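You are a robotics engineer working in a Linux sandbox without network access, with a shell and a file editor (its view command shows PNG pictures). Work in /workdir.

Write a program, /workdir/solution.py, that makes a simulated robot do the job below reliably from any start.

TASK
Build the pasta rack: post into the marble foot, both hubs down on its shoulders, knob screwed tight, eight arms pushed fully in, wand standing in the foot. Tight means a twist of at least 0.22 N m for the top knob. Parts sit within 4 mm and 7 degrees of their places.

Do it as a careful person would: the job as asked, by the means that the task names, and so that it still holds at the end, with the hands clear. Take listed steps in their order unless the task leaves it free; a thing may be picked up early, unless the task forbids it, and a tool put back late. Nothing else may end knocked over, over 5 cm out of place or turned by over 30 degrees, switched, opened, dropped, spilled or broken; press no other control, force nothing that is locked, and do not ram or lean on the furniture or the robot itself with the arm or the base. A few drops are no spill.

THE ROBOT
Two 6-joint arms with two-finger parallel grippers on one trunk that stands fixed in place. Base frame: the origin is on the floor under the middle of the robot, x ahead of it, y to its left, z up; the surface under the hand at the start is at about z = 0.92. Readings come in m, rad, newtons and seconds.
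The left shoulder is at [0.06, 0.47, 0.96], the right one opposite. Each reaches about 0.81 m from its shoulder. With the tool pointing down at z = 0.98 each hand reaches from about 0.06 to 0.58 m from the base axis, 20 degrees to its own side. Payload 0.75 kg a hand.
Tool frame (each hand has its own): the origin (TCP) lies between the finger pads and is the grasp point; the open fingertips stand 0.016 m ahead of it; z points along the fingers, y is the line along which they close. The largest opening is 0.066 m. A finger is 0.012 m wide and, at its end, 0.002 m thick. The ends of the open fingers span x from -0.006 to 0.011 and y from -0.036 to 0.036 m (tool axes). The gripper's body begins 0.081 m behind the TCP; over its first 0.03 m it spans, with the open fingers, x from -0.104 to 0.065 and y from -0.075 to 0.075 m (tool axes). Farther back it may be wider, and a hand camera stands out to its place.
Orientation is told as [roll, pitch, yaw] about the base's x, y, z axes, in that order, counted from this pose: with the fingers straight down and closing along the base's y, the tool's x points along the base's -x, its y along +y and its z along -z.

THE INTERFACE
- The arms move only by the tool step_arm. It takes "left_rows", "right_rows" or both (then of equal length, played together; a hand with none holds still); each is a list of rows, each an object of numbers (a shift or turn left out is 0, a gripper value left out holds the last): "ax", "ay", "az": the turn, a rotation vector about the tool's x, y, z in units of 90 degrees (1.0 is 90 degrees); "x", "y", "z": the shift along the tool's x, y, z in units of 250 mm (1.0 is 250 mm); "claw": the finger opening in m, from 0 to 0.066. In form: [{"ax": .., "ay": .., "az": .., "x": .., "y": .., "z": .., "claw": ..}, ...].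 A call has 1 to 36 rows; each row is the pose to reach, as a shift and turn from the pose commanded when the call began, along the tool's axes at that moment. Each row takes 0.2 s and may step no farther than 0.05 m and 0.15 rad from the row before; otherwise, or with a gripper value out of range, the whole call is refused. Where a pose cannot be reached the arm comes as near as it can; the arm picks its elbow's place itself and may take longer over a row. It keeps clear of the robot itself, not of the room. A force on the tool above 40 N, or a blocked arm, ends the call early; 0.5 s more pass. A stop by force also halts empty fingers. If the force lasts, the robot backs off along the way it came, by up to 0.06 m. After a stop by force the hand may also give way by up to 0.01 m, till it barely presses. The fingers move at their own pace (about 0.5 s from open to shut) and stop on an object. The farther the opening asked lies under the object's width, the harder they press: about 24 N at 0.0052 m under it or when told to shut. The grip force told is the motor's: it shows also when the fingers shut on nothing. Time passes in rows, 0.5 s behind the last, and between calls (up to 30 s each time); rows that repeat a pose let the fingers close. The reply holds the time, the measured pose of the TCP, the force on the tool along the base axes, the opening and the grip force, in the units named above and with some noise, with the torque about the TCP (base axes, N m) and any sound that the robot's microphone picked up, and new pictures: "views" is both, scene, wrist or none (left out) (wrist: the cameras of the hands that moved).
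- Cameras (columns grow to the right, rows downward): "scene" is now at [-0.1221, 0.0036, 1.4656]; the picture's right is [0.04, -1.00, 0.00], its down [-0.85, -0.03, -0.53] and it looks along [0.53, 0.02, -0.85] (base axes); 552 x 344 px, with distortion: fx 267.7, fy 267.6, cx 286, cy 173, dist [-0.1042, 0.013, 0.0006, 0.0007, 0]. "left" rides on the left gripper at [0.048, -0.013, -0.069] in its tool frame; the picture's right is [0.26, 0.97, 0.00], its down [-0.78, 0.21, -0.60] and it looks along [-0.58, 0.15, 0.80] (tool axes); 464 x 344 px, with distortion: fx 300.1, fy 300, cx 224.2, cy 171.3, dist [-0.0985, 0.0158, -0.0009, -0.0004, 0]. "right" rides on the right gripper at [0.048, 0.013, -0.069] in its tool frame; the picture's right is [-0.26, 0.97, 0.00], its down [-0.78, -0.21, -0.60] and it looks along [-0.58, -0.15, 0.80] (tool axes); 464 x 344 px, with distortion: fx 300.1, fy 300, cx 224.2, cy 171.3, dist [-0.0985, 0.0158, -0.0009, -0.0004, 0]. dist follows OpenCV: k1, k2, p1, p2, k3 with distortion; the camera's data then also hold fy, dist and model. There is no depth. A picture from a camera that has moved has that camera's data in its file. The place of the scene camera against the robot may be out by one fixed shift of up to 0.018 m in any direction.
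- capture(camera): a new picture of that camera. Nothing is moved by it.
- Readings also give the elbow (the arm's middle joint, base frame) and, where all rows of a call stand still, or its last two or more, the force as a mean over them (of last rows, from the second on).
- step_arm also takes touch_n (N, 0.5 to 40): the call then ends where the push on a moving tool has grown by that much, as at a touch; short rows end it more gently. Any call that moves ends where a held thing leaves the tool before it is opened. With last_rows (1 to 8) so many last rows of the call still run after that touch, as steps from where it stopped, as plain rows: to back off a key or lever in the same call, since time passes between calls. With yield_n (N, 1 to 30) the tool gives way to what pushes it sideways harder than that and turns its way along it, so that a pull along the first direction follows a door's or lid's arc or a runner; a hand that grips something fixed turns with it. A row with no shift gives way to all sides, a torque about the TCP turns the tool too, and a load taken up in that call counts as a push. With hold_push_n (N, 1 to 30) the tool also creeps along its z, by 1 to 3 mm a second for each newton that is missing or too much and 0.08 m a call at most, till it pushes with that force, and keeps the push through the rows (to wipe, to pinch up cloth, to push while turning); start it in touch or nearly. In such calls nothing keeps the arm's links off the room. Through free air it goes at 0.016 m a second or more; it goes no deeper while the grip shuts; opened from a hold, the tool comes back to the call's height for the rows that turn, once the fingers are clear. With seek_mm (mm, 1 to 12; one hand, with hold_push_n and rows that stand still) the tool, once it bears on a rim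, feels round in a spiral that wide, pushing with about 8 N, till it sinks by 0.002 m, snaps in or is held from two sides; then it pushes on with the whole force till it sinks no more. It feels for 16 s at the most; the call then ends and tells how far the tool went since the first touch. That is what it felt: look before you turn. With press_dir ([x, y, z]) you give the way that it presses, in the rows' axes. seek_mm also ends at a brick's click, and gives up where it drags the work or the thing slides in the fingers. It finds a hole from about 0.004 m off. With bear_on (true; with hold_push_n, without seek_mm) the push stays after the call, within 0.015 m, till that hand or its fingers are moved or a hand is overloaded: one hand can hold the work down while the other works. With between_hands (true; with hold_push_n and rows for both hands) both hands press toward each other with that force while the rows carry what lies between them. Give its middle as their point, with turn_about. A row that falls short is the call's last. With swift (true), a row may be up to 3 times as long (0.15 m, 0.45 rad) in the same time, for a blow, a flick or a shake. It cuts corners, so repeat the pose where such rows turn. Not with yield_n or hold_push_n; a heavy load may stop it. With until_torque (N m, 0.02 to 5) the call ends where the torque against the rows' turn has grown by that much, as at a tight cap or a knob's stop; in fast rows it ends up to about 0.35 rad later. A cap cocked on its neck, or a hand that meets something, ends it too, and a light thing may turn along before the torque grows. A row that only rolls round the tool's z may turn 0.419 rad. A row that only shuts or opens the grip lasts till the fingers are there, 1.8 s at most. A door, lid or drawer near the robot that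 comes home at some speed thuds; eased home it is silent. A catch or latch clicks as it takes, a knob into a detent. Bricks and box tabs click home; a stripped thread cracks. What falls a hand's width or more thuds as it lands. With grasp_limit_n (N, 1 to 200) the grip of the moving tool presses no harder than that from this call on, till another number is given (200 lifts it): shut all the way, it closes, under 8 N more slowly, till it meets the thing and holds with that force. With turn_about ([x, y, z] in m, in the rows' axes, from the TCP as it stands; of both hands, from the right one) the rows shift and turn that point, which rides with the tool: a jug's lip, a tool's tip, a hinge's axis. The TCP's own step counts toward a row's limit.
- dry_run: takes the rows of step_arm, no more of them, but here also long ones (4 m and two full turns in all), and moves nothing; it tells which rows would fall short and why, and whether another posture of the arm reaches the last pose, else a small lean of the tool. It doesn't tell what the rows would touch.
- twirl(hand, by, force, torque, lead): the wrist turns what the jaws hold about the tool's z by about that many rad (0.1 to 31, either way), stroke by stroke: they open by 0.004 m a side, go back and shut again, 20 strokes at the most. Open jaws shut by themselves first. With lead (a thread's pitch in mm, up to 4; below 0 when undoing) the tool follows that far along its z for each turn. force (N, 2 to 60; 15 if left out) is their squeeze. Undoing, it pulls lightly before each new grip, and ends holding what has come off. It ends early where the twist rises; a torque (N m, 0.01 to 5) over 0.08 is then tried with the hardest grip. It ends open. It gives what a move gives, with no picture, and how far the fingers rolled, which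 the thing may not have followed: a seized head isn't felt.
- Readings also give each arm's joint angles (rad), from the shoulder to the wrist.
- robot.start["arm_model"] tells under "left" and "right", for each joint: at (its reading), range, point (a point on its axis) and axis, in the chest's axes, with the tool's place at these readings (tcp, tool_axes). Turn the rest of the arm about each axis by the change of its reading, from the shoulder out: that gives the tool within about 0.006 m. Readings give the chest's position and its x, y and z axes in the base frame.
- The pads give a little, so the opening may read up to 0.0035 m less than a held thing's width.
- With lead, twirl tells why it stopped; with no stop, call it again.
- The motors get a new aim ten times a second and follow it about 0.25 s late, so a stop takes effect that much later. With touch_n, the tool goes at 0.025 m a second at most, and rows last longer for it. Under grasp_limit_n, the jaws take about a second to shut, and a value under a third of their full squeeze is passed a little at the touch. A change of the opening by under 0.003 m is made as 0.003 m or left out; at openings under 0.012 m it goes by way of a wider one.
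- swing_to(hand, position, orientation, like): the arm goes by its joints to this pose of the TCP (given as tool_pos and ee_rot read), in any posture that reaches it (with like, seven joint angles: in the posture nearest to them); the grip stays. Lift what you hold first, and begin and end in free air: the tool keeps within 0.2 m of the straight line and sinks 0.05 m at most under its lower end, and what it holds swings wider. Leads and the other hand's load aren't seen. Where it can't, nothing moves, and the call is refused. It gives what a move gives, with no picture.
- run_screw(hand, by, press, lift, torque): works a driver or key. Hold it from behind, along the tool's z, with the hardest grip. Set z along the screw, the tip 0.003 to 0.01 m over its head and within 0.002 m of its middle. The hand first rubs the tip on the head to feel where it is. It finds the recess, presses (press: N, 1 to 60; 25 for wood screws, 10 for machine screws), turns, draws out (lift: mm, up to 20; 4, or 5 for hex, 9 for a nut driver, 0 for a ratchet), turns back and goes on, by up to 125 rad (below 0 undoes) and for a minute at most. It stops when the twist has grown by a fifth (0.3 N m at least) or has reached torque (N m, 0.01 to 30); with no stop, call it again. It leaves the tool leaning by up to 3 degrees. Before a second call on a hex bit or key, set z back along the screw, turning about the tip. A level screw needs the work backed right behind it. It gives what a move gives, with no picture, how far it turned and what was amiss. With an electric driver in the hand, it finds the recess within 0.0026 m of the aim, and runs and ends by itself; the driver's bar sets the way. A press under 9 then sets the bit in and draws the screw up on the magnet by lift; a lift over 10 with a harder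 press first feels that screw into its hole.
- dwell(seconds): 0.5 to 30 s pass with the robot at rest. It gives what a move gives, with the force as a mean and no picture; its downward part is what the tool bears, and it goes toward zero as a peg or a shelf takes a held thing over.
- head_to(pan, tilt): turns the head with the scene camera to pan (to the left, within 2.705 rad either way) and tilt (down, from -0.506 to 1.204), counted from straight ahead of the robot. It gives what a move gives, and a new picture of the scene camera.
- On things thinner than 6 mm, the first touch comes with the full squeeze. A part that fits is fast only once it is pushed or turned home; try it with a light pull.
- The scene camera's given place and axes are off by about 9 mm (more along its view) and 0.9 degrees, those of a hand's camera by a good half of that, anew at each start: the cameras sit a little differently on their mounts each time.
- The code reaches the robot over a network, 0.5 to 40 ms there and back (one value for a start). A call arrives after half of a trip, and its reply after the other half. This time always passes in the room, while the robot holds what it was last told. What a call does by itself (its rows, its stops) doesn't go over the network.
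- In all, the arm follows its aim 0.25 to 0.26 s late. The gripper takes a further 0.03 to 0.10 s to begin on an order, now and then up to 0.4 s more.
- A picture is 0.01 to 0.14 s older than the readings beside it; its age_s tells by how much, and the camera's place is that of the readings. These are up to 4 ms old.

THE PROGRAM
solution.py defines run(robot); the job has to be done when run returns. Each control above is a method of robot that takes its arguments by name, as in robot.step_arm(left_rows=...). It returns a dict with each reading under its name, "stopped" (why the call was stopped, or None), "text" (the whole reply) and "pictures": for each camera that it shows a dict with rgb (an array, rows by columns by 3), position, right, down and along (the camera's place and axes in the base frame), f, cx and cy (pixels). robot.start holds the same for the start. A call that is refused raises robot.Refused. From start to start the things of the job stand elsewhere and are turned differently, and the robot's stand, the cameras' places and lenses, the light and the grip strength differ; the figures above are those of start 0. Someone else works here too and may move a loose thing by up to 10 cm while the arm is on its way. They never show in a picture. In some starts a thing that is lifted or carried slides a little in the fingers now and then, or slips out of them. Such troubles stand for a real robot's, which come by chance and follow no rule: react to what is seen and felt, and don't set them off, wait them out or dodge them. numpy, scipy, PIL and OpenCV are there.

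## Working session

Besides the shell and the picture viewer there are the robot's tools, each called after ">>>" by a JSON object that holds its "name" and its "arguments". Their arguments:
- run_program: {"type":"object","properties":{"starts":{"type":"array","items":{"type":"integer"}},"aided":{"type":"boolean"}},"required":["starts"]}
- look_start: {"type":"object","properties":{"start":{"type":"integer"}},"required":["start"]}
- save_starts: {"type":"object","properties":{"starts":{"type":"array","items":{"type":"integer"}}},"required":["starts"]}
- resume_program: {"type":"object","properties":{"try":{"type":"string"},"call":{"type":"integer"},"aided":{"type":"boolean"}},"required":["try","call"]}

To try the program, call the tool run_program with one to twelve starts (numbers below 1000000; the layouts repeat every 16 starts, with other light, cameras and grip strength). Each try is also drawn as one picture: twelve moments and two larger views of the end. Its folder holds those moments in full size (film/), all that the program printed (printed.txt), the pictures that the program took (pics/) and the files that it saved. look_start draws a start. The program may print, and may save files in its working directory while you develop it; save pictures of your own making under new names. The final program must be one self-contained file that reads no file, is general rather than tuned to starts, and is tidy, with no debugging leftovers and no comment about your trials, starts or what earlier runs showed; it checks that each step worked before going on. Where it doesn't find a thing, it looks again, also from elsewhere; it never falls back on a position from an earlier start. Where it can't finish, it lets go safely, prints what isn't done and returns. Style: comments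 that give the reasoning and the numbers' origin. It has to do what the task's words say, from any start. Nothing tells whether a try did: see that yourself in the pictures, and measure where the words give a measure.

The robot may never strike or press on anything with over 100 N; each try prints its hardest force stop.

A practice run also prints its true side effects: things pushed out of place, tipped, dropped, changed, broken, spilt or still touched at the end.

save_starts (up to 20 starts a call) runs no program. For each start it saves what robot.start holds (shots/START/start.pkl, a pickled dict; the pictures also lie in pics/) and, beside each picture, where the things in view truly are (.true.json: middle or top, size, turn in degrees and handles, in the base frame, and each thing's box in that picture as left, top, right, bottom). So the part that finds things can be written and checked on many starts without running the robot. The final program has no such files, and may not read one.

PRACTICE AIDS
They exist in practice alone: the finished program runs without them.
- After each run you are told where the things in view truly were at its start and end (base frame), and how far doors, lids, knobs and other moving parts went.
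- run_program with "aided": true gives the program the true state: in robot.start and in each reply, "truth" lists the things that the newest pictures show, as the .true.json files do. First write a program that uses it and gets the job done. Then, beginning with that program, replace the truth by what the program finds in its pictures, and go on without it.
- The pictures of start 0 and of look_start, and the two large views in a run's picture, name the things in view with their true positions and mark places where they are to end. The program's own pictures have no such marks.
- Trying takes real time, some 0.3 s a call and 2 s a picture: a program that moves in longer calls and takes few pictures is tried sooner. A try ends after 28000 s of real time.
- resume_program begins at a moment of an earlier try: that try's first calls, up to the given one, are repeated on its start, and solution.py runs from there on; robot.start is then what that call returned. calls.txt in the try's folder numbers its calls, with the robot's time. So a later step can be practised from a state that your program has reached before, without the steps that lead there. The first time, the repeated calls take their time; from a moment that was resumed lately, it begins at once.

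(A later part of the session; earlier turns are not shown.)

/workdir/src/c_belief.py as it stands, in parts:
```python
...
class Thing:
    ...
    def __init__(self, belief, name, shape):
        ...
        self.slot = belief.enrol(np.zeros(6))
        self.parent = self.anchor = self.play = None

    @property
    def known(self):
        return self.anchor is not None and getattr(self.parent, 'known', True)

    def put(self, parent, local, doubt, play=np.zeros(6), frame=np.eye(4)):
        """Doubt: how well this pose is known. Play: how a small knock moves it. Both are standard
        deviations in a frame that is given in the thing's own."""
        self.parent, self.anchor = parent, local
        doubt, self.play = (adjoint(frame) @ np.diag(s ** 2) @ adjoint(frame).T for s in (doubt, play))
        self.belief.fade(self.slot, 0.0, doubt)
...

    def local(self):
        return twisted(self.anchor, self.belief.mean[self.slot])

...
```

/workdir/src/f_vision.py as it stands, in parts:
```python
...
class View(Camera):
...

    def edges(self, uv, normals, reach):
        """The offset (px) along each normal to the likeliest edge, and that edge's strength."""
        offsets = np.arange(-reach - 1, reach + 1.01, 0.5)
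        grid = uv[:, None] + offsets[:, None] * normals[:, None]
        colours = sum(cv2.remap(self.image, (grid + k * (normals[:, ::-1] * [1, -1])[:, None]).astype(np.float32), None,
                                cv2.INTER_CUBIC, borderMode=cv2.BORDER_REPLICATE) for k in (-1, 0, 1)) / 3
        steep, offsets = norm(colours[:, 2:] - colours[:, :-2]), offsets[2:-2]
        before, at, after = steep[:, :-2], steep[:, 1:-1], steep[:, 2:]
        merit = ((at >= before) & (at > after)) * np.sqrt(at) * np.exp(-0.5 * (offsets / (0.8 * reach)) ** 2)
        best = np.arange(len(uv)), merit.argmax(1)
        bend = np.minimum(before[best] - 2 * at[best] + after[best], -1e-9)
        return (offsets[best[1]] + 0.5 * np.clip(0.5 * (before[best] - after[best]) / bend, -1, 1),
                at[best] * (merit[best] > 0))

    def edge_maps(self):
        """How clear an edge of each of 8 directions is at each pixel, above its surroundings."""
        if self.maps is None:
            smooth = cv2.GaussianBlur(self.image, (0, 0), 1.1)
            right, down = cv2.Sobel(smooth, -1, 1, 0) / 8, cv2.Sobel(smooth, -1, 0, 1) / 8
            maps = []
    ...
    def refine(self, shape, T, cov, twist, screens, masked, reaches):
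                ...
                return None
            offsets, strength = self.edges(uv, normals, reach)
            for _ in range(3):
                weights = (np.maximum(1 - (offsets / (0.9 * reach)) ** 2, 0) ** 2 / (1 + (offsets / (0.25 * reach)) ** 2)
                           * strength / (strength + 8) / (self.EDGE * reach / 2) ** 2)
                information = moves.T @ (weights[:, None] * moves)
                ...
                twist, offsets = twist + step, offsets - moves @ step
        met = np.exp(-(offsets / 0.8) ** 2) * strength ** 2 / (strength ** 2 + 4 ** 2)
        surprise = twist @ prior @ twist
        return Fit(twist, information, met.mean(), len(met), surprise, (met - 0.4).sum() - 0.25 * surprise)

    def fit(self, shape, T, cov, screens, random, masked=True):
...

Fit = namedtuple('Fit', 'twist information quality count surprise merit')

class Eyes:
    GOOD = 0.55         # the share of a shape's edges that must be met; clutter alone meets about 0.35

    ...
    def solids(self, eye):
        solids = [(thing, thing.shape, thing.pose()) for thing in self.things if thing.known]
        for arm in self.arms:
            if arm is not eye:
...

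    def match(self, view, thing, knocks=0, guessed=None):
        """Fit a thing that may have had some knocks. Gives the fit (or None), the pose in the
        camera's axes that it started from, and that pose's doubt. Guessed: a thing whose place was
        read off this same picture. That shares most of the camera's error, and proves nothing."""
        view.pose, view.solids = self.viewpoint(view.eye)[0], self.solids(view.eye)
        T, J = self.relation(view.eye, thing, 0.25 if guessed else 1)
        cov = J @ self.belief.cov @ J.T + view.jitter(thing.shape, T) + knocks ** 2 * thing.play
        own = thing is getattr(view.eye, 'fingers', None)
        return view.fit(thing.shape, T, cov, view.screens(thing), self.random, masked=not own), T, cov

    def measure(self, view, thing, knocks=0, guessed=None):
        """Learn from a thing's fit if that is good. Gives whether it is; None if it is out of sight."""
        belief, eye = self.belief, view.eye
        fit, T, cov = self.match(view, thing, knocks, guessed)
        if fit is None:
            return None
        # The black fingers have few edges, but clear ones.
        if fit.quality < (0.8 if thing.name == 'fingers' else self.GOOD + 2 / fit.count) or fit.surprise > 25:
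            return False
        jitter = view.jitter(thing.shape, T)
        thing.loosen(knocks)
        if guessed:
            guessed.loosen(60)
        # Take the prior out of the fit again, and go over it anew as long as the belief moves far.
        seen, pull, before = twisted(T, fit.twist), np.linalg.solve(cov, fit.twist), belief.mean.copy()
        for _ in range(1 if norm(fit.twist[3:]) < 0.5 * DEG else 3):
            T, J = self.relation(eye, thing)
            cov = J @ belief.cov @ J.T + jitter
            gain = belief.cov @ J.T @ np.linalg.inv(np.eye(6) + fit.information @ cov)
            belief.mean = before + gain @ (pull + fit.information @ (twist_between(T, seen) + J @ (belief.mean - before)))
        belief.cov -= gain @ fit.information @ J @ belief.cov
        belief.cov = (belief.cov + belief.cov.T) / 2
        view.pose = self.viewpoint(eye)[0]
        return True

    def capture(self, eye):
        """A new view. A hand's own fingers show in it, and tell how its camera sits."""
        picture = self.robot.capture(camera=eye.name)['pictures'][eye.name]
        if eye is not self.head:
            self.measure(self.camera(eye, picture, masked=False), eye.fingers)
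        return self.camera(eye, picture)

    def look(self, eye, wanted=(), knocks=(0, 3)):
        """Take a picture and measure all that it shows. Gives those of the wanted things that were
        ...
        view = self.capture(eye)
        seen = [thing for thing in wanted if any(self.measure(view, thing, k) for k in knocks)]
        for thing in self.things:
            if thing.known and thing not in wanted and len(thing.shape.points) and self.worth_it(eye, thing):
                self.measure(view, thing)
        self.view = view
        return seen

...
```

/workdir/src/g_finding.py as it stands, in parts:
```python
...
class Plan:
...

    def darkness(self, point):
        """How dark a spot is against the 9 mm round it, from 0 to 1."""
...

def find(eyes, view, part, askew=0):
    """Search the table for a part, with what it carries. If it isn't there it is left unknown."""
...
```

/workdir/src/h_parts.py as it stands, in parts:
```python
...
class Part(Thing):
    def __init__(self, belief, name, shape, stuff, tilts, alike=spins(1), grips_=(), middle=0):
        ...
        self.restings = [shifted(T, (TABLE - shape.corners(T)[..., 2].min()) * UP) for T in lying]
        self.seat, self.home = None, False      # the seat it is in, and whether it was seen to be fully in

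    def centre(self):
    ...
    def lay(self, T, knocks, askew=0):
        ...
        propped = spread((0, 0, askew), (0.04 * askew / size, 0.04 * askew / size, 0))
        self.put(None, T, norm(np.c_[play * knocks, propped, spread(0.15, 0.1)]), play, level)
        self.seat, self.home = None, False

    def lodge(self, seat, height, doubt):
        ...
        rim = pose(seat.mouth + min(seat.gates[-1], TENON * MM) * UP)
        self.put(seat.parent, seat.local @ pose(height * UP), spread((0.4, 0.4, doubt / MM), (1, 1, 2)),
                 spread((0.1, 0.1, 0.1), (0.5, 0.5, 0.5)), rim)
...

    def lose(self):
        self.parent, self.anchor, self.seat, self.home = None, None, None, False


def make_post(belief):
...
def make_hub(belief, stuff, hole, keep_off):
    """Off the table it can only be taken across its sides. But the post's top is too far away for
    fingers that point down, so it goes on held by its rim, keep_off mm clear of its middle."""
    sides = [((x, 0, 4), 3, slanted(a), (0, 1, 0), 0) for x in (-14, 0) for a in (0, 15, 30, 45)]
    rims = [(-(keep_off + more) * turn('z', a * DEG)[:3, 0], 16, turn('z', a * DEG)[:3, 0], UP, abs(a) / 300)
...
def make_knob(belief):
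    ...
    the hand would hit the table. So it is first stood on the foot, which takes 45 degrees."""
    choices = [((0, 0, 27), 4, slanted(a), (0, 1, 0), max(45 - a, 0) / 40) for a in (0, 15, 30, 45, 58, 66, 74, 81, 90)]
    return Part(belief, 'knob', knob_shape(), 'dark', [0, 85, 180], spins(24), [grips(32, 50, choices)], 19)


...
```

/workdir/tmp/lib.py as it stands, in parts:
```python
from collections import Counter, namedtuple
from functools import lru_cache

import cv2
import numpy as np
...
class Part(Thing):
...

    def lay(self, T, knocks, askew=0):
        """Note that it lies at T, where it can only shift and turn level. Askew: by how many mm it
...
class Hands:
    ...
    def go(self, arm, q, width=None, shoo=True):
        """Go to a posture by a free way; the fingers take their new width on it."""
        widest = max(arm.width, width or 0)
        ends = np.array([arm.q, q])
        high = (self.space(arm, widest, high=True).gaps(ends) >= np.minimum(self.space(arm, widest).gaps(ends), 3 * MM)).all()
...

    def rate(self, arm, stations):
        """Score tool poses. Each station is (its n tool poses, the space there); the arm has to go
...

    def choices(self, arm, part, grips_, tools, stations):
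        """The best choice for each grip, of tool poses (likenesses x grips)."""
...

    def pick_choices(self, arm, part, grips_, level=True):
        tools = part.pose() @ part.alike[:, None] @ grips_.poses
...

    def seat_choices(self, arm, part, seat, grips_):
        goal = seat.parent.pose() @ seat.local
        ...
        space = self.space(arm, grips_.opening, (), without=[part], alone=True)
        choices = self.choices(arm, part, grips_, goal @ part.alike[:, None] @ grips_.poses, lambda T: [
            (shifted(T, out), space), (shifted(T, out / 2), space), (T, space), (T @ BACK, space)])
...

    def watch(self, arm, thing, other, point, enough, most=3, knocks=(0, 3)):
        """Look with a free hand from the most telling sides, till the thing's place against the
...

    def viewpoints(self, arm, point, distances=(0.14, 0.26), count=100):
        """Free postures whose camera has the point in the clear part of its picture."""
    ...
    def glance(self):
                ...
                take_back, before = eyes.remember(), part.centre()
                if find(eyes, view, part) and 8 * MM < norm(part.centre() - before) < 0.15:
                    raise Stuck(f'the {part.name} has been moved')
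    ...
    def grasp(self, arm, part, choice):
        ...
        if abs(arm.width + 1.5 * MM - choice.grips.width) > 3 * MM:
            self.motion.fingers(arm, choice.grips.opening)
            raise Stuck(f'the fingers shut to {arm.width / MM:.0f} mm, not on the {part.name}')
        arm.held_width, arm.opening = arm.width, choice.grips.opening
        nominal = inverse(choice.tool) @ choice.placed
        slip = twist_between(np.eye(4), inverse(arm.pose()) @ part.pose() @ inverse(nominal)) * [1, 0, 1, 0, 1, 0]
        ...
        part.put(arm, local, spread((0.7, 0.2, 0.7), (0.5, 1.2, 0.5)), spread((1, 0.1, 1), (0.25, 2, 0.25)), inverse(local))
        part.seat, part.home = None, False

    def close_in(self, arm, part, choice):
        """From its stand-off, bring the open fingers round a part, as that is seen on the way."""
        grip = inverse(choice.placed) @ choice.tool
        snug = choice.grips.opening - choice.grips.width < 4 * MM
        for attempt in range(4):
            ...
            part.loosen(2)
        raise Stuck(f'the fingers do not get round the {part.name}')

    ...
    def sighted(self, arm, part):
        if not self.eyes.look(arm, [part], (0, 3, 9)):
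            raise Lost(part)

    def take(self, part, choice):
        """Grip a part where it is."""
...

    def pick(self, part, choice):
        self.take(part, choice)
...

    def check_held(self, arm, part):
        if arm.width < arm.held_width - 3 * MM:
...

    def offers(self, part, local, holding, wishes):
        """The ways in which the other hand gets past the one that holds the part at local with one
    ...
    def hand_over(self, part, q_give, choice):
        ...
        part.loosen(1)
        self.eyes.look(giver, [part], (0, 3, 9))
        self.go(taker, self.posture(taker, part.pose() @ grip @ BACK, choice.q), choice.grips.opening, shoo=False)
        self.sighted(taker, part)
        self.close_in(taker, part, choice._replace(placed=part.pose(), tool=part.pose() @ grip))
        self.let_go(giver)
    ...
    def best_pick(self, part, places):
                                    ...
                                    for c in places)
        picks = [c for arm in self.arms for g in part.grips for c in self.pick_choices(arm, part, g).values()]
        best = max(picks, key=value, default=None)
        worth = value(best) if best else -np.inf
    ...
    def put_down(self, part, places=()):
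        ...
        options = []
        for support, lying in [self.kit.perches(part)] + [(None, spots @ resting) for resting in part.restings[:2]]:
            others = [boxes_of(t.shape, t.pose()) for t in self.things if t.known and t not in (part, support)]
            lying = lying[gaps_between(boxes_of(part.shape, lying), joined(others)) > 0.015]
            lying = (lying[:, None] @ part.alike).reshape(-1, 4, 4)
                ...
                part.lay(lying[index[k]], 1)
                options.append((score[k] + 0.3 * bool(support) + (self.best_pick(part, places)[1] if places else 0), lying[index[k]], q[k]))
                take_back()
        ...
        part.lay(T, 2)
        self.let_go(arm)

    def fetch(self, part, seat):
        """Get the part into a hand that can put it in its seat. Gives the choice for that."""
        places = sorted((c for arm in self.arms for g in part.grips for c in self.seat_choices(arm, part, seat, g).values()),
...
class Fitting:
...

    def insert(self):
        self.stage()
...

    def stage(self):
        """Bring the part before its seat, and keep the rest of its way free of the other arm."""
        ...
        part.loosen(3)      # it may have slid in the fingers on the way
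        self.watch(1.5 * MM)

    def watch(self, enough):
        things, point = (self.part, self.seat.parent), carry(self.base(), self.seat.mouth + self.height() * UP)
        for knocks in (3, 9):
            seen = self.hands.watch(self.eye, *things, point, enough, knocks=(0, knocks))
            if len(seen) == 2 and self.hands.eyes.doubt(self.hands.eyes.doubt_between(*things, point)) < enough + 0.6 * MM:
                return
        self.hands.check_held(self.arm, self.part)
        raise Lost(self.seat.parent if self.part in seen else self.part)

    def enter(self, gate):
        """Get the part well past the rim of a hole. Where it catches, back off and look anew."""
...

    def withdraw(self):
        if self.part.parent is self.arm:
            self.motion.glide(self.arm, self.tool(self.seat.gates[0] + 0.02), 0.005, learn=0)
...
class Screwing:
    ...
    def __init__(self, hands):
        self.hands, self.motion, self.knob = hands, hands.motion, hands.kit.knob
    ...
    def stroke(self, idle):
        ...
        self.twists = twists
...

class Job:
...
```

```bash
cd /workdir; cp -r src tmp/src_022; cat tmp/ed.py; cat > tmp/e1.py <<'E'
exec(open('/workdir/tmp/ed.py').read())
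between('src/f_vision.py','    def edges(self, uv, normals, reach):','    def edge_maps(self):','''    def edges(self, uv, normals, reach):
        """The offset (px) along each normal to the likeliest edge, that edge's strength, and how
        clearly (0 to 1) it runs the way it should, which grain and clutter seldom do."""
        offsets = np.arange(-reach - 1, reach + 1.01, 0.5)
        grid = uv[:, None] + offsets[:, None] * normals[:, None]
        strips = [cv2.remap(self.image, (grid + k * (normals[:, ::-1] * [1, -1])[:, None]).astype(np.float32), None,
                            cv2.INTER_CUBIC, borderMode=cv2.BORDER_REPLICATE) for k in (-1, 0, 1)]
        colours, offsets = np.maximum(sum(strips) / 3, 0), offsets[2:-2]
        strength, astray = norm(colours[:, 3:-1] - colours[:, 1:-3]), norm(strips[2] - strips[0])[:, 2:-2]
        # A lens blurs light, not grey values: with the gamma left in, edges lie 0.2 px to their dark side.
        steep = norm(colours[:, 2:] ** 1.4 - colours[:, :-2] ** 1.4)
        before, at, after = steep[:, :-2], steep[:, 1:-1], steep[:, 2:]
        strength = strength * ((at >= before) & (at > after))
        best = np.arange(len(uv)), (np.sqrt(strength) * np.exp(-0.5 * (offsets / (0.8 * reach)) ** 2)).argmax(1)
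        bend = np.minimum(before[best] - 2 * at[best] + after[best], -1e-9)
        return (offsets[best[1]] + 0.5 * np.clip(0.5 * (before[best] - after[best]) / bend, -1, 1), strength[best],
                strength[best] ** 2 / (strength[best] ** 2 + astray[best] ** 2 + 3 ** 2))

''')
sub('src/f_vision.py',
("offsets, strength = self.edges(uv, normals, reach)","offsets, strength, clarity = self.edges(uv, normals, reach)"),
("* strength / (strength + 8) / (self.EDGE","* clarity * strength / (strength + 5) / (self.EDGE"),
("""        met = np.exp(-(offsets / 0.8) ** 2) * strength ** 2 / (strength ** 2 + 4 ** 2)
        surprise = twist @ prior @ twist
        return Fit(twist, information, met.mean(), len(met), surprise, (met - 0.4).sum() - 0.25 * surprise)
""","""        met, surprise = np.exp(-(offsets / 1.1) ** 2) * clarity, twist @ prior @ twist
        return Fit(twist, information, (information + prior) @ twist, met.mean(), len(met), surprise,
                   (met - 0.33).sum() - 0.25 * surprise)
"""),
("Fit = namedtuple('Fit', 'twist information quality count surprise merit')","""# Information and pull are what the picture alone says: its cost is twist' information twist / 2 - pull' twist.
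Fit = namedtuple('Fit', 'twist information pull quality count surprise merit')"""),
("    GOOD = 0.55         # the share of a shape's edges that must be met; clutter alone meets about 0.35",
 "    # Shares of a shape's edges that are met: about 0.8 by a right fit, 0.2 to 0.4 by clutter alone.\n    GOOD, SURE = 0.47, 0.75"),
("for thing in self.things if thing.known]\n        for arm","for thing in self.things if not thing.missing]\n        for arm"),
)
between('src/f_vision.py','    def match(self, view, thing','    def capture(self, eye):','''    def match(self, view, thing, knocks=0, guessed=None):
        """Fit a thing that may have had some knocks. Gives the fit (or None), the pose in the
        camera's axes that it started from, and that pose's doubt without knocks. Guessed: a thing whose
        place was read off this same picture. That shares most of the camera's error, and proves nothing."""
        view.pose, view.solids = self.viewpoint(view.eye)[0], self.solids(view.eye)
        T, J = self.relation(view.eye, thing, 0.25 if guessed else 1)
        cov = J @ self.belief.cov @ J.T + view.jitter(thing.shape, T)
        own = thing is getattr(view.eye, 'fingers', None)
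        return view.fit(thing.shape, T, cov + knocks ** 2 * thing.shake(), view.screens(thing), self.random, masked=not own), T, cov

    def measure(self, view, thing, knocks=0, guessed=None):
        """Learn from a thing's fit if that is good; gives whether it is. While the fit leaves doubt,
        the thing is looked for ever farther off, as far as so many knocks would have moved it."""
        fit, T, cov = self.match(view, thing, 0, guessed)
        for k in (3, 9):
            if k <= knocks and not (fit and fit.quality > self.SURE and fit.surprise < 10):
                wider = self.match(view, thing, k)[0]
                if wider and wider.merit > (fit.merit + 1.5 if fit else 3):
                    fit = wider
        # The black fingers have few edges, but clear ones.
        if not fit or fit.quality < (self.SURE if thing.name == 'fingers' else self.GOOD + 2 / fit.count) or fit.surprise > 25:
            return False
        if guessed:
            guessed.loosen(60)
        else:
            knocked = max((k for k in (0, 1, 2, 4, 9) if k <= knocks + 2), key=lambda k: self.evidence(fit, cov, thing, k))
            for member in thing.joined():
                member.loosen(knocked)
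        self.learn(view, thing, fit, T)
        return True

    @staticmethod
    def evidence(fit, cov, thing, knocks):
        """How likely (as a log) a fit is after so many knocks. One in twelve looks follows a knock."""
        cov = cov + knocks ** 2 * thing.shake()
        spread_ = np.eye(6) + fit.information @ cov
        return (fit.pull @ cov @ np.linalg.solve(spread_, fit.pull) - np.linalg.slogdet(spread_)[1]) / 2 - 2.5 * (knocks > 0)

    def learn(self, view, thing, fit, T):
        """The Kalman filter's step for a fit that started from T, gone over anew if the belief moves far."""
        belief, jitter = self.belief, view.jitter(thing.shape, T)
        seen, rest, before = twisted(T, fit.twist), fit.pull - fit.information @ fit.twist, belief.mean.copy()
        for _ in range(1 if norm(fit.twist[3:]) < 0.5 * DEG else 3):
            T, J = self.relation(view.eye, thing)
            cov = J @ belief.cov @ J.T + jitter
            gain = belief.cov @ J.T @ np.linalg.inv(np.eye(6) + fit.information @ cov)
            belief.mean = before + gain @ (rest + fit.information @ (twist_between(T, seen) + J @ (belief.mean - before)))
        belief.cov -= gain @ fit.information @ J @ belief.cov
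        belief.cov = (belief.cov + belief.cov.T) / 2
        view.pose = self.viewpoint(view.eye)[0]

''')
sub('src/f_vision.py',
("def look(self, eye, wanted=(), knocks=(0, 3)):","def look(self, eye, wanted=(), knocks=3):"),
("if any(self.measure(view, thing, k) for k in knocks)]","if self.measure(view, thing, knocks)]"),
("if thing.known and thing not in wanted and len(thing.shape.points) and self.worth_it(eye, thing):\n                self.measure(view, thing)\n        self.view = view\n",
 "if not thing.missing and thing not in wanted and len(thing.shape.points) and self.worth_it(eye, thing):\n                self.measure(view, thing)\n"),
)
sub('src/c_belief.py',
("        self.parent = self.anchor = self.play = None\n","""        self.parent = self.anchor = self.play = self.seat = None
        self.sought = True      # not seen where it was last; it still counts as in the way there
"""),
("""        return self.anchor is not None and getattr(self.parent, 'known', True)
""","""        return self.anchor is not None and getattr(self.parent, 'known', True)

    @property
    def missing(self):
        return self.sought or not self.known
"""),
("        self.parent, self.anchor = parent, local\n","        self.parent, self.anchor, self.seat, self.sought = parent, local, None, False\n"),
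("""    def local(self):
        return twisted(self.anchor""","""    def joined(self):
        """It and what it is seated in, down to the foot: a knock at it may move any of these."""
        return [self] + (self.parent.joined() if self.seat else [])

    def shake(self):
        """The doubt that one knock adds to its pose, in its own axes."""
        carries = [(adjoint(inverse(self.pose()) @ member.pose()), member.play) for member in self.joined()]
        return sum(A @ play @ A.T for A, play in carries)

    def local(self):
        return twisted(self.anchor"""),
)
sub('src/h_parts.py',
("        self.seat, self.home = None, False      # the seat it is in, and whether it was seen to be fully in\n","        self.home = False       # whether it was seen to be fully in its seat\n"),
("""play, level)
        self.seat, self.home = None, False
""","""play, level)
        self.home = False
"""),
("""spread((0.4, 0.4, doubt / MM), (1, 1, 2)),""","""spread((0.4, 0.4, doubt / MM), 1.5 + 0.25 * doubt / MM),"""),
("""
    def lose(self):
        self.parent, self.anchor, self.seat, self.home = None, None, None, False
""","""
    def drop(self):
        """Note that it has fallen out of a hand; it is first looked for right below."""
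        self.lay(shifted(self.restings[0], self.centre() * [1, 1, 0]), 1)
        self.sought = True
"""),
("'dark', [0, 85, 180]","'dark', [0, 73, 180]"),
("""for a in (0, 15, 30, 45, 58, 66, 74, 81, 90)]
""","""for a in (0, 15, 30, 45, 58, 66, 74, 81, 90)]
    choices += [((0, 0, 25), 8, slanted(a), (0, 1, 0), 0.5) for a in (135, 160, 180)]      # if it stands on its head
"""),
("sides = [((x, 0, 4), 3, slanted(a), (0, 1, 0), 0) for x","sides = [((x, 0, 4), 3, slanted(a), (0, 1, 0), 1 + a / 150) for x"),
('''"""Off the table it can only be taken across its sides. But the post's top is too far away for
    fingers that point down, so it goes on held by its rim, keep_off mm clear of its middle."""''',
'''"""Lying flat, it can only be taken across its sides, with 1 mm to spare for each finger. But the
    post's top is too far away for fingers that point down, so it goes on held by its rim, keep_off
    mm clear of its middle."""'''),
)
between('src/g_finding.py','def find(eyes, view, part, askew=0):',None,'') if False else None
s=open('src/g_finding.py').read()
s=s[:s.index('def find(eyes')]+'''def find(eyes, view, part, fallen=False):
    """Search the table for a part, with what it carries; if it isn't there, nothing is changed.
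    One that may have fallen can lie on any side, and be propped up on the foot or the rest."""
    take_back, was = eyes.remember(), part.pose() if part.known else None
    part.sought = True
    view.pose, view.solids = eyes.viewpoint(view.eye)[0], eyes.solids(view.eye)
    plan, found = Plan(view), []
    load = [other for other in eyes.things if other.parent is part]
    for resting in part.restings[:None if fallen else 1]:
        members = {part: resting} if part.stuff else {other: resting @ other.local() for other in load}
        for score, spot in plan.spots(members, 5) if members else []:
            if not part.stuff:
                found.append((score + 0.7, spot @ resting, 0))
                continue
            for T in spot @ spins(2) @ resting:
                for T, askew in plan.propped(part, T) if fallen else [(T, 0)]:
                    part.lay(T, 6, askew)
                    fit = eyes.match(view, part, guessed=part)[0]
                    if fit and fit.quality > eyes.GOOD:
                        contrast = plan.contrast(part, twisted(T, fit.twist))
                        found.append((fit.quality - 2 / fit.count + 0.5 * contrast - 0.004 * (fit.surprise + askew), T, askew))
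    for score, T, askew in sorted(found, key=lambda f: -f[0]):
        part.lay(T, 6 if part.stuff else 3, askew)
        if score < 0.75 or not any(eyes.measure(view, member, guessed=part) for member in members):
            continue
        if part.name != 'foot':
            return True
        # Only the wand's hole tells the foot's corners apart. It is dark by 0.4, a vein by 0.1.
        # A foot that was known before has turned by less than 45 degrees since.
        turns = part.pose() @ spins(4)
        signs = np.array([plan.darkness(carry(T, np.array([*WAND_HOLE, FOOT_TOP]) * MM)) for T in turns])
        if load:
            signs = turns[:, :3, 0] @ was[:3, 0]
        part.lay(turns[signs.argmax()], 2)
        if signs.max() > 0.22 and eyes.measure(view, part, guessed=part):
            return True
    take_back()
    return False
'''
s=s.replace('''    def darkness(self, point):''','''    def propped(self, part, T):
        """The ways in which a part that shows at T may lie: (its pose, by how many mm that may be askew)."""
        ways, sight = [(T, 0)], self.view.pose[:3, 3] - carry(T, part.middle)
        for owner, shape, support in self.view.solids:
            if getattr(owner, 'name', '') in ('foot', 'rest') and owner is not part:
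                if gaps_between(boxes_of(part.shape, T[None]), boxes_of(shape, support))[0] < 0.02:
                    top = shape.corners(support)[..., 2].max() - TABLE
                    ways += [(shifted(T, sight / sight[2] * share * top), askew) for share, askew in ((0.5, 10), (1, 4))]
        return ways

    def darkness(self, point):''')
open('src/g_finding.py','w').write(s)
E
python3 tmp/e1.py && cat tmp/o8.py
```

```text
def sub(p,*pairs):
    p='/workdir/'+p; s=open(p).read()
    for a,b in pairs:
        assert a in s,(p,a); s=s.replace(a,b)
    open(p,'w').write(s)
def between(p,a,b,new):
    p='/workdir/'+p; s=open(p).read(); i=s.index(a); j=len(s) if b is None else s.index(b,i)
    open(p,'w').write(s[:i]+new+s[j:])  File "/workdir/tmp/e1.py", line 108
    return twisted(self.anchor""","""    def joined(self):
                                  ^^^^^^^^^^^^^^^^^^^^^^^^
SyntaxError: invalid syntax. Perhaps you forgot a comma?
```

```bash
cd /workdir; python3 - <<'E'
s=open('tmp/e1.py').read()
s=s.replace('''        return twisted(self.anchor""","""    def joined(self):''','''        return twisted(self.anchor""",\'\'\'    def joined(self):''')
s=s.replace('''    def local(self):
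        return twisted(self.anchor"""),''','''    def local(self):
        return twisted(self.anchor\'\'\'),''')
open('tmp/e1.py','w').write(s)
E
python3 tmp/e1.py && cat tmp/o8.py; diff -rq src tmp/src_022
```

```text
  File "/workdir/tmp/e1.py", line 131
    ""","""
        ^^^
SyntaxError: invalid syntax. Perhaps you forgot a comma?
```

```bash
cd /workdir; python3 - <<'E'
s=open('tmp/e1.py').read()
a=s.index('''""","""
    def drop(self):'''); 
s=s.replace('''""","""
    def drop(self):''','''""",\'\'\'
    def drop(self):''').replace('''        self.sought = True
"""),
("'dark', [0''','''        self.sought = True
\'\'\'),
("'dark', [0''')
open('tmp/e1.py','w').write(s)
E
python3 tmp/e1.py && cat tmp/o8.py; diff -rq src tmp/src_022
```

```text
exec(open('/workdir/tmp/off.py').read())
sel=list(map(int,sys.argv[1:]))
for s,st,views,truth in scenes():
    if s<17 or sel and s not in sel: continue
    R=Replay(st); H=Hands(R); E=H.eyes; K=H.kit; r=views[0][1]; H.motion.take(r); E.place_head(r['pictures']['scene'])
    v=E.camera(E.head,r['pictures']['scene'])
    for p in (K.foot,K.post,K.rest,K.pale,K.dark,K.knob):
        find(E,v,p)
        if p is K.rest: [E.measure(v,x) for x in K.rods[::-1]]
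        if p is K.foot:
            P=Plan(v); k=np.argmax([P.darkness(carry(p.pose()@a,np.array(WAND_HOLE+(FOOT_TOP,))*MM)) for a in spins(4)])
            p.lay(p.pose()@spins(4)[k],2); E.measure(v,p,guessed=p)
    print('start',s); ims=[]
    om=E.measure; log=[]
    def measure(view,th,k=0,guessed=None):
        r=om(view,th,k,guessed)
        if r is not None: log.append(f"{th.name[:4]}{'' if r else '!'}:{LAST[0].quality:.2f}/{LAST[0].surprise:.0f}")
        return r
    E.measure=measure; LAST=[0]; omm=E.match
    def match(*a,**k):
        r=omm(*a,**k); LAST[0]=r[0]; return r
    E.match=match
    for i,(cam,r) in enumerate(views[1:]):
        a=H.arms[cam=='right']; H.motion.take(r); R.next=r; log.clear(); t=time.time()
        E.look(a,[[K.foot,K.foot,K.pale,K.foot,K.knob,K.foot,K.foot,K.rods[3],K.foot,K.rods[3]][i]],(0,))
        J=adjoint(inverse(a.pose()))@(a.jacobian()-K.foot.jacobian()); sd=np.sqrt(np.diag(J@H.belief.cov@J.T))/U6
        print(' ',cam[0],f'{norm(sd[:3]):.1f}mm {norm(sd[3:]):.1f}d {time.time()-t:.1f}s',' '.join(log[:4]),'fails',sum('!' in x for x in log))
        ims.append(draw(E,E.view,H.things+[a.fingers],1))
    for a in H.arms: print('  off',H.belief.mean[a.offsets]/DEG,mmdeg(H.belief.mean[a.base]),mmdeg(H.belief.mean[a.mount]))
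    print('  err',[np.round((p.centre()-carry(true_of(p,truth),p.middle))*1e3)[:2].astype(int).tolist() for p in (K.foot,K.post,K.pale,K.dark,K.knob,K.rods[0],K.rods[7])])
    tile(ims,f'tmp/c{s}.png',4)
Files src/c_belief.py and tmp/src_022/c_belief.py differ
Files src/f_vision.py and tmp/src_022/f_vision.py differ
Files src/g_finding.py and tmp/src_022/g_finding.py differ
Files src/h_parts.py and tmp/src_022/h_parts.py differ
```

```bash
cd /workdir; cat > tmp/e2.py <<'E'
exec(open('/workdir/tmp/ed.py').read())
H='src/i_hands.py'
sub(H,
('''        widest = max(arm.width, width or 0)
''','''        self.back_off(arm, 0.5 * MM)
        widest = max(arm.width, width or 0)
'''),
('''    def rate(self, arm, stations):''','''    def back_off(self, arm, room):
        """If the hand has less room than this, go 50 mm the straight way that frees it best."""
        space, tool = self.space(arm), arm.pose()
        if space.gaps(arm.q)[0] < room:
            ways = np.vstack([-tool[:3, 2], UP, unit(self.random.normal(size=(40, 3)))])
            q = arm.solve_near(shifted(tool, ways[:, None] * np.linspace(0.01, 0.05, 5)[:, None]), arm.q)
            reached = np.isfinite(q).all((1, 2))
            if reached.any():
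                gaps = space.gaps(q[reached].reshape(-1, 6)).reshape(-1, 5)
                merit = np.minimum(gaps, 5 * MM).sum(1) + 0.3 * gaps[:, -1] - 0.02 * ways[reached] @ tool[:3, 2]
                self.motion.follow(arm, q[reached][merit.argmax()], learn=0)

    def rate(self, arm, stations):'''),
("if not self.eyes.look(arm, [part], (0, 3, 9)):","if not self.eyes.look(arm, [part], 9):"),
("self.eyes.look(giver, [part], (0, 3, 9))","self.eyes.look(giver, [part], 9)"),
('''            self.motion.fingers(arm, choice.grips.opening)
            raise Stuck(f'the fingers shut to {arm.width / MM:.0f} mm, not on the {part.name}')
        arm.held_width, arm.opening = arm.width, choice.grips.opening
''','''            self.let_go(arm)
            raise Lost(part)
        arm.held_width = arm.width
'''),
("        part.seat, part.home = None, False\n","        part.home = False\n"),
('''        grip = inverse(choice.placed) @ choice.tool
        snug =''','''        arm.claw = arm.opening = choice.grips.opening
        grip = inverse(choice.placed) @ choice.tool
        snug ='''),
('''        raise Stuck(f'the fingers do not get round the {part.name}')''','''        raise Lost(part)'''),
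("            lying = lying[gaps_between","            lying = lying[gaps_between"),
('''        for support, lying in [self.kit.perches(part)] + [(None, spots @ resting) for resting in part.restings[:2]]:
''','''        # A perch is the best place, and on its side the worst, for there a part may roll.
        for worth, (support, lying) in zip((0.3, 0, -0.7), [self.kit.perches(part)] + [(None, spots @ T) for T in part.restings]):
'''),
("score[k] + 0.3 * bool(support) + (","score[k] + worth + ("),
('''        picks = [c for arm in self.arms for g in part.grips for c in self.pick_choices(arm, part, g).values()]
''','''        picks = self.picks(part) or self.picks(part, level=False)
'''),
)
between(H,'    def pick_choices(self','    def seat_choices(','''    def picks(self, part, level=True):
        """The best choice of each arm for each grip. Pads that don't come level tilt what lies on something."""
        picks = []
        for arm, grips_ in product(self.arms, part.grips):
            tools = part.pose() @ part.alike[:, None] @ grips_.poses
            tools[(abs(tools[..., 2, 1]) > 0.1) & level, :3, 3] = np.nan
            space = self.space(arm, grips_.opening, (), touched=[part], alone=True)
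            picks += self.choices(arm, grips_, tools, lambda T: [
                (T @ BACK @ BACK, space), (T @ BACK, space), (T @ pose((0, 0, -0.02)), space), (T, space),
                (shifted(T, LIFT), space)]).values()
        return picks

''')
sub(H,("def choices(self, arm, part, grips_, tools, stations)","def choices(self, arm, grips_, tools, stations)"),("self.choices(arm, part, grips_, goal","self.choices(arm, grips_, goal"))
sub('src/a_math.py',("from functools import lru_cache\n","from functools import lru_cache\nfrom itertools import product\n"))
between(H,'    def watch(self, arm','    def viewpoints(','''    def watch(self, arm, thing, other, point, enough):
        """Look with a free hand from the most telling sides, till the thing's place against the
        other is known well enough at this point, or can't be known better. Gives those that were seen."""
        things, seen, latest = [thing, other], set(), []
        for count in range(5):
            rows = self.eyes.doubt_between(thing, other, point)
            if latest == things and self.eyes.doubt(rows) < enough:
                break
            if arm.claw < WIDE_OPEN and self.space(arm, WIDE_OPEN).gaps(arm.q)[0] > 3 * MM:
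                self.motion.fingers(arm, WIDE_OPEN, 1)
            for distances in ((0.14, 0.26), (0.2, 0.42)):
                postures = self.viewpoints(arm, point, distances)
                postures = postures[abs(postures - arm.q) @ SWEEP > 0.12 * (count > 0)]
                if len(postures) > 4:
                    break
            camera = self.eyes.camera(arm)
            left = np.array([self.eyes.doubt_after(camera, arm, q, things, rows) for q in postures])
            if not len(left) or (latest == things and left.min() > 0.88 * self.eyes.doubt(rows)):
                break
            costs = np.log(np.maximum(left, 0.7 * enough)) + 0.25 * abs(postures - arm.q) @ SWEEP
            self.go(arm, postures[costs.argmin()], WIDE_OPEN, shoo=not self.held(self.other(arm)))
            latest = self.eyes.look(arm, things, 9 if count and latest != things else 3)
            seen.update(latest)
        return seen

''')
sub(H,("def viewpoints(self, arm, point, distances=(0.14, 0.26), count=100)","def viewpoints(self, arm, point, distances, count=100)"))
between(H,'    def take(self, part, choice)','    def pick(self','''    def approach(self, part, choice):
        """Bring the open hand before a part, and see from there where exactly that is."""
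        arm = choice.arm
        self.make_room(arm, np.array([choice.q, self.posture(arm, choice.tool, choice.q)]), WIDE_OPEN)
        postures = np.array([choice.q, self.posture(arm, choice.tool @ BACK, choice.q)])
        self.go(arm, choice.q, WIDE_OPEN if self.space(arm, WIDE_OPEN).gaps(postures).min() > 0.008 else choice.grips.opening)
        self.glance()
        self.motion.glide(arm, choice.tool @ BACK, 0.02)
        self.sighted(arm, part)

    def take(self, part, choice):
        """Grip a part where it is."""
        placed = part.pose()
        self.approach(part, choice)
        self.close_in(choice.arm, part, choice._replace(placed=placed))

''')
between(H,'    def check_held(self','    def offers(','''    def holds(self, arm):
        """Whether the fingers are still as far apart as the part kept them."""
        if arm.aim is None:
            self.motion.fingers(arm, arm.claw)      # a stop may have halted them
        return arm.width > arm.held_width - 3 * MM

    def check_held(self, arm, part):
        if not self.holds(arm):
            raise Stuck(f'the {part.name} has slipped out of the fingers')

''')
sub(H,("self.close_in(taker, part, choice._replace(placed=part.pose(), tool=part.pose() @ grip))","self.close_in(taker, part, choice)"),
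("                if find(eyes, view, part) and 8 * MM","                if find(eyes, view, part) and 8 * MM"))

F='src/j_fitting.py'
between(F,'    def insert(self):','    def stage(self)','''    def insert(self, gates):
        """Take the part through these of its seat's gates, push it home and let go."""
        try:
            for gate in gates:
                self.enter(gate)
            self.push_home()
        except Stuck:
            # If it has slipped out here, it may well have dropped in: the next look will tell.
            if self.hands.holds(self.arm):
                self.motion.glide(self.arm, self.tool(self.seat.gates[0] + 0.02), 0.005, learn=0)
                raise
        self.part.lodge(self.seat, 0, 2 * MM)
        self.hands.let_go(self.arm)
        self.hands.kept_free = []

''')
sub(F,("        self.watch(1.5 * MM)\n","        self.watch(0.9 * MM)\n"))
between(F,'    def watch(self, enough):','    def enter(self','''    def watch(self, enough):
        things, point = (self.part, self.seat.parent), carry(self.base(), self.seat.mouth + self.height() * UP)
        seen = self.hands.watch(self.eye, *things, point, enough)
        self.hands.check_held(self.arm, self.part)
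        for thing in things:
            if thing not in seen:
                raise Lost(thing)

''')
between(F,'\n    def withdraw(self):',None,'')
sub('src/k_screwing.py',("        self.twists = twists\n",""))

J='src/l_job.py'
between(J,'class Job:','    def high_viewpoints(','''class Job:
    TRIES = 10      # for each step
    # A rod is led straight by fingers that close round it to 13 mm; the farther out, the better.
    COMB = grips(13, 32, [((0, 0, z), 5, slanted(a), (0, 1, 0), (55 - z) / 60) for z in (5, 30, 55) for a in range(-135, 136, 15)])

    def __init__(self, robot):
        self.hands = Hands(robot)
        self.kit, self.eyes, self.motion, self.arms = self.hands.kit, self.hands.eyes, self.hands.motion, self.hands.arms
        self.calibrated, self.failures = set(), Counter()
        # A ValueError comes of numbers that make no sense, such as a pose out of reach.
        self.troubles = (Stuck, robot.Refused, ValueError)

    def todo(self):
        """The parts that aren't home yet, each with its seat, in the task's order."""
        kit = self.kit
        # The rods lie on the right, and a hand has to get at them from above: so the ones nearest
        # to the rack are taken first, and the holes on that side are filled last. A rod that has
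        # fallen may lie across others and goes before them, unless it gives trouble.
        holes = [hole for hole in kit.holes if not any(rod.seat is hole for rod in kit.rods)]
        if kit.dark.seat:
            holes.sort(key=lambda hole: -(hole.parent.pose() @ hole.local)[:3, 2] @ (0.7, 0.7, 0))
        rods = sorted((rod for rod in kit.rods if not rod.home),
                      key=lambda rod: (not rod.seat, rod.parent not in self.arms, self.failures[rod] // 3, rod.parent is kit.rest))
        pairs = [(part, kit.seats[part]) for part in (kit.post, kit.pale, kit.dark, kit.knob)]
        pairs += [(rod, rod.seat or holes.pop(0)) for rod in rods] + [(kit.wand, kit.seats[kit.wand])]
        return [(part, seat) for part, seat in pairs if not part.home]

    def build(self):
        setbacks = Counter()
        while max(setbacks.values(), default=0) < self.TRIES:
            step, part = len(self.todo()), None
            self.hands.whim = min(0.15 * setbacks[step], 0.5)
            try:
                self.loosen_up()
                if setbacks[step] == self.TRIES // 2:
                    self.unload()       # a new grip changes every posture that follows
                self.get_ready()
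                if not step:
                    return self.inspect()
                part, seat = self.todo()[0]
                self.fit(part, seat)
            except self.troubles as trouble:
                print(f'Setback: {trouble}.')
                setbacks[step] += 1
                self.failures[part] += 1
                if isinstance(trouble, Lost):
                    self.doubt(trouble.thing)

    # ----- getting ready, from any state that a setback may have left -----

    def loosen_up(self):
        """Notice what has slipped out, and take the fingers off what they aren't to hold."""
        hands = self.hands
        hands.kept_free = []
        for arm in self.arms:
            for part in hands.held(arm):
                if not hands.holds(arm):
                    part.drop()
            if not hands.held(arm):
                self.motion.fingers(arm, max(arm.claw, arm.opening))
                hands.back_off(arm, 0.012)

    def unload(self):
        for part in self.kit.parts:
            if part.parent in self.arms:
                self.hands.put_down(part)

    def get_ready(self):
        hands = self.hands
        if not self.eyes.head.known:
            # Pan 0 and tilt 0.72 show all of the table that the arms reach.
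            self.motion.take(hands.robot.head_to(pan=0.0, tilt=0.72))
            self.eyes.place_head(self.motion.reply['pictures']['scene'])
        for arm in self.arms:
            if arm not in self.calibrated:
                self.search([self.kit.foot])
                self.calibrate(arm)
        hands.headroom = 0.042      # the loose parts are up to 38 mm high
        self.search(self.kit.parts)

    def doubt(self, thing):
        """A thing wasn't seen. One that is held or belongs to the rack has only shifted; another is searched for."""
        if thing.parent in self.arms or thing.seat or (thing is self.kit.foot and self.kit.post.seat):
            for member in thing.joined():
                member.loosen(3)
        else:
            thing.sought = True

    def search(self, needed):
        """Find those of these parts that are missing, first with the head's camera, then with the hands'."""
        if not any(part.missing for part in needed):
            return
        self.go_home()
        strays = [part for part in needed if part.sought and part.known and part.grips]
        glimpsed = self.scan(self.eyes.capture(self.eyes.head), strays)
        # From that far it can't be told how a fallen part lies, only where the hands should look.
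        for part in strays:
            part.sought = True
        views = self.hand_views([part.centre() for part in strays] * 2)
        while any(part.missing for part in needed) and (view := next(views, None)):
            self.scan(view, needed)
        for part in strays:
            part.sought &= not (part.seat or part in glimpsed)
        if any(part.missing for part in needed):
            raise Stuck('not found: ' + ', '.join(part.name for part in needed if part.missing))

    def scan(self, view, fallen):
        """Search one view for all that is sought. Gives what was found."""
        found = []
        for part in self.kit.parts:
            if part.sought and find(self.eyes, view, part, part in fallen):
                found.append(part)
                for rod in self.kit.rods[::-1]:
                    if rod.parent is part:
                        self.eyes.measure(view, rod)
        return found

    def hand_views(self, first):
        """Views from above of these points, and then of all the table."""
        hands = self.hands
        grid = [(x, way * y, TABLE) for x, y in ((0.35, 0.1), (0.5, 0.1), (0.35, 0.35), (0.52, 0.35), (0.35, 0.55)) for way in (1, -1)]
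        for point in np.array(first + grid):
            arm = self.arm_at(point)
            postures = self.high_viewpoints(arm, point)
            if len(postures) and not hands.held(arm):
                steepness = -(arm.pose(postures) @ arm.lens())[:, 2, 2]
                hands.go(arm, postures[(steepness + 0.1 * hands.random.normal(size=len(postures))).argmax()], WIDE_OPEN)
                yield self.eyes.capture(arm)

    def arm_at(self, point):
        return self.arms[int(point[1] < 0)]

''')
sub(J,("self.eyes.look(arm, [target], (0,))","self.eyes.look(arm, [target], 0)"),("if part.known and part.stuff),","if not part.missing and part.stuff),"))
between(J,'    def fit(self, part, seat):',None,'''    def fit(self, part, seat):
        if part.seat is None:
            fitting = Fitting(self.hands, part, seat, self.hands.fetch(part, seat))
            fitting.stage()
            fitting.insert(seat.gates)
        if not self.sits(part):
            self.push_again(part)
            if not self.sits(part):
                raise Stuck(f'the {part.name} stands proud of its seat')
        if part is self.kit.knob:
            self.tighten()
        part.home = True

    def tighten(self):
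        kit = self.kit
        twist = Screwing(self.hands).tighten()
        # The twist turns post and hubs as far as their square holes let them, and maybe the foot.
        for turned in (kit.foot, kit.post, kit.pale, kit.dark):
            turned.loosen(3)
        kit.knob.lodge(kit.knob.seat, -THREAD * MM, 2 * MM)
        if not self.sits(kit.knob, -THREAD * MM):
            raise Stuck('the knob is firm, but not down on the hub')
        print(f'The knob held against {twist:.2f} N m.')

    def push_again(self, part):
        """Grip a part that stands proud of its seat, and push it on."""
        seat, choice = part.seat, self.best(self.hands.picks(part, level=False), part)
        self.hands.take(part, choice)
        fitting = Fitting(self.hands, part, seat, choice._replace(tool=choice.arm.pose()))
        fitting.insert([gate for gate in seat.gates if gate < fitting.height() + 3 * MM])

    @staticmethod
    def best(choices, part):
        if not choices:
            raise Stuck(f'neither hand can get at the {part.name}')
        return max(choices, key=lambda choice: choice.score)

    def sits(self, part, height=0.0):
        """Look whether a part is down to this height in its seat, well within the task's 4 mm and 7 degrees."""
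        seat, arm = part.seat, self.arm_at(part.centre())
        for eye, where, doubt in ((arm, part.offset()[2], 2 * MM), (self.hands.other(arm), seat.gates[0] / 2, seat.gates[0] / 2)):
            part.lodge(seat, where, doubt)
            if part in self.hands.watch(eye, part, seat.parent, part.centre(), 0.7 * MM):
                return part.offset()[2] < height + 2.5 * MM and norm(part.offset()[3:5]) < 6 * DEG
        part.lodge(seat, height, 2 * MM)
        part.sought = True
        raise Stuck(f'the {part.name} is not in its seat')

    def inspect(self):
        """Each push has jolted the rods that were in before, so see that all are still in place.

        A rod has 3.3 degrees of play in its hole. It hangs down by that, which puts its middle
        3.4 mm low; to stay within the task's 4 mm, it must not point sideways as well."""
        for rod in sorted(self.kit.rods, key=lambda rod: wrap(heading(rod.pose()[:3, 2]) - np.pi)):
            for _ in range(3):
                if not self.sits(rod):
                    raise Stuck(f'the {rod.name} has come out a little')
                rod.home = True
                if abs(rod.offset()[1]) < 1.4 * MM:
                    break
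                self.straighten(rod)

    def straighten(self, rod):
        """A rod swings sideways at the lightest touch, so the rack and the other rods feel nothing of this."""
        def straight():
            return twisted(rod.parent.pose() @ rod.seat.local, rod.offset() * [1, 0, 1, 0, 1, 0])
        hands, choices = self.hands, []
        for arm in self.arms:
            space = hands.space(arm, self.COMB.opening, (), touched=[rod], alone=True)
            choices += hands.choices(arm, self.COMB, straight() @ self.COMB.poses, lambda T: [(T @ BACK, space), (T, space)]).values()
        choice = self.best(choices, rod)
        arm = choice.arm
        hands.approach(rod, choice)
        arm.claw = arm.opening = self.COMB.opening
        goal = straight() @ self.COMB.poses[choice.grip]
        self.motion.glide(arm, goal, 0.006, hold=1)
        self.motion.settle(arm, goal)
        for width in (0.022, 0.017, self.COMB.width):
            self.motion.fingers(arm, width, 2)
        hands.let_go(arm)

    def go_home(self):
        for arm in self.arms:
            self.hands.go(arm, HOME, None if self.hands.held(arm) else WIDE_OPEN)

    def finish(self):
        """Put down what is still held, get the hands clear, and tell what isn't done."""
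        for step in (self.loosen_up, self.unload, self.go_home):
            try:
                step()
            except self.troubles as trouble:
                print(f'Setback: {trouble}.')
        for part, _ in self.todo():
            print(f'Not done: the {part.name}.')


def run(robot):
    job = Job(robot)
    job.build()
    job.finish()
''')
sub('src/h_parts.py',("    def lay(self, T, knocks",'''    def offset(self):
        """Its pose against its seat, as a twist."""
        return twist_between(self.seat.local, self.local())

    def lay(self, T, knocks'''))
sub('src/k_screwing.py',("min(twist_between(self.knob.seat.local, self.knob.local())[2], 0)","min(self.knob.offset()[2], 0)"))
E
python3 tmp/e2.py && python3 build.py && python3 -m pyflakes tmp/lib.py 2>&1 | head; python3 --version; cat tmp/m1.py
```

```text
python3.13: No module named pyflakes
Python 3.13.15
exec(open('/workdir/tmp/mock.py').read())
for st in map(int,sys.argv[1:]):
    J=mock(st); H=J.hands; K=world(H,truth_things(st%16)); H.headroom=0.042
    if st>=16: K.foot.lay(K.foot.pose()@turn('z',np.random.default_rng(st).uniform(0,7)),1)
    print('\n',st,'foot',K.foot.pose()[:2,3],round(heading(K.foot.pose()[:3,0])/DEG))
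    n=[0]; oh=H.hand_over
    def ho(*a): n[0]+=1; oh(*a)
    H.hand_over=ho
    while J.todo():
        part,seat=J.todo()[0]; t=time.time(); n[0]=0
        try:
            c=H.fetch(part,seat); F=Fitting(H,part,seat,c); F.stage(); F.line_up(0); F.release(); part.home=True
            print(f'{part.name[:4] if "rod" not in part.name else short(seat)[1]+short(seat).split(":")[1]}:{c.arm.name[0]}{n[0]} {c.score:.1f} {time.time()-t:.0f}s',end=' | ',flush=True)
            if part is K.knob: S=Screwing(H); print('arc',S.arm.name[0],len(S.angles),end=' | ')
        except Stuck as e:
            print(f'{part.name} {short(seat)}: FAIL {e}',end=' | '); part.lodge(seat,0,1e-4); part.home=True; H.kept_free=[]
            for a in H.arms: a.q=HOME.copy(); a.aim=a.q; H.motion.fingers(a,WIDE_OPEN)
    print('time',H.rows*0.2)
```

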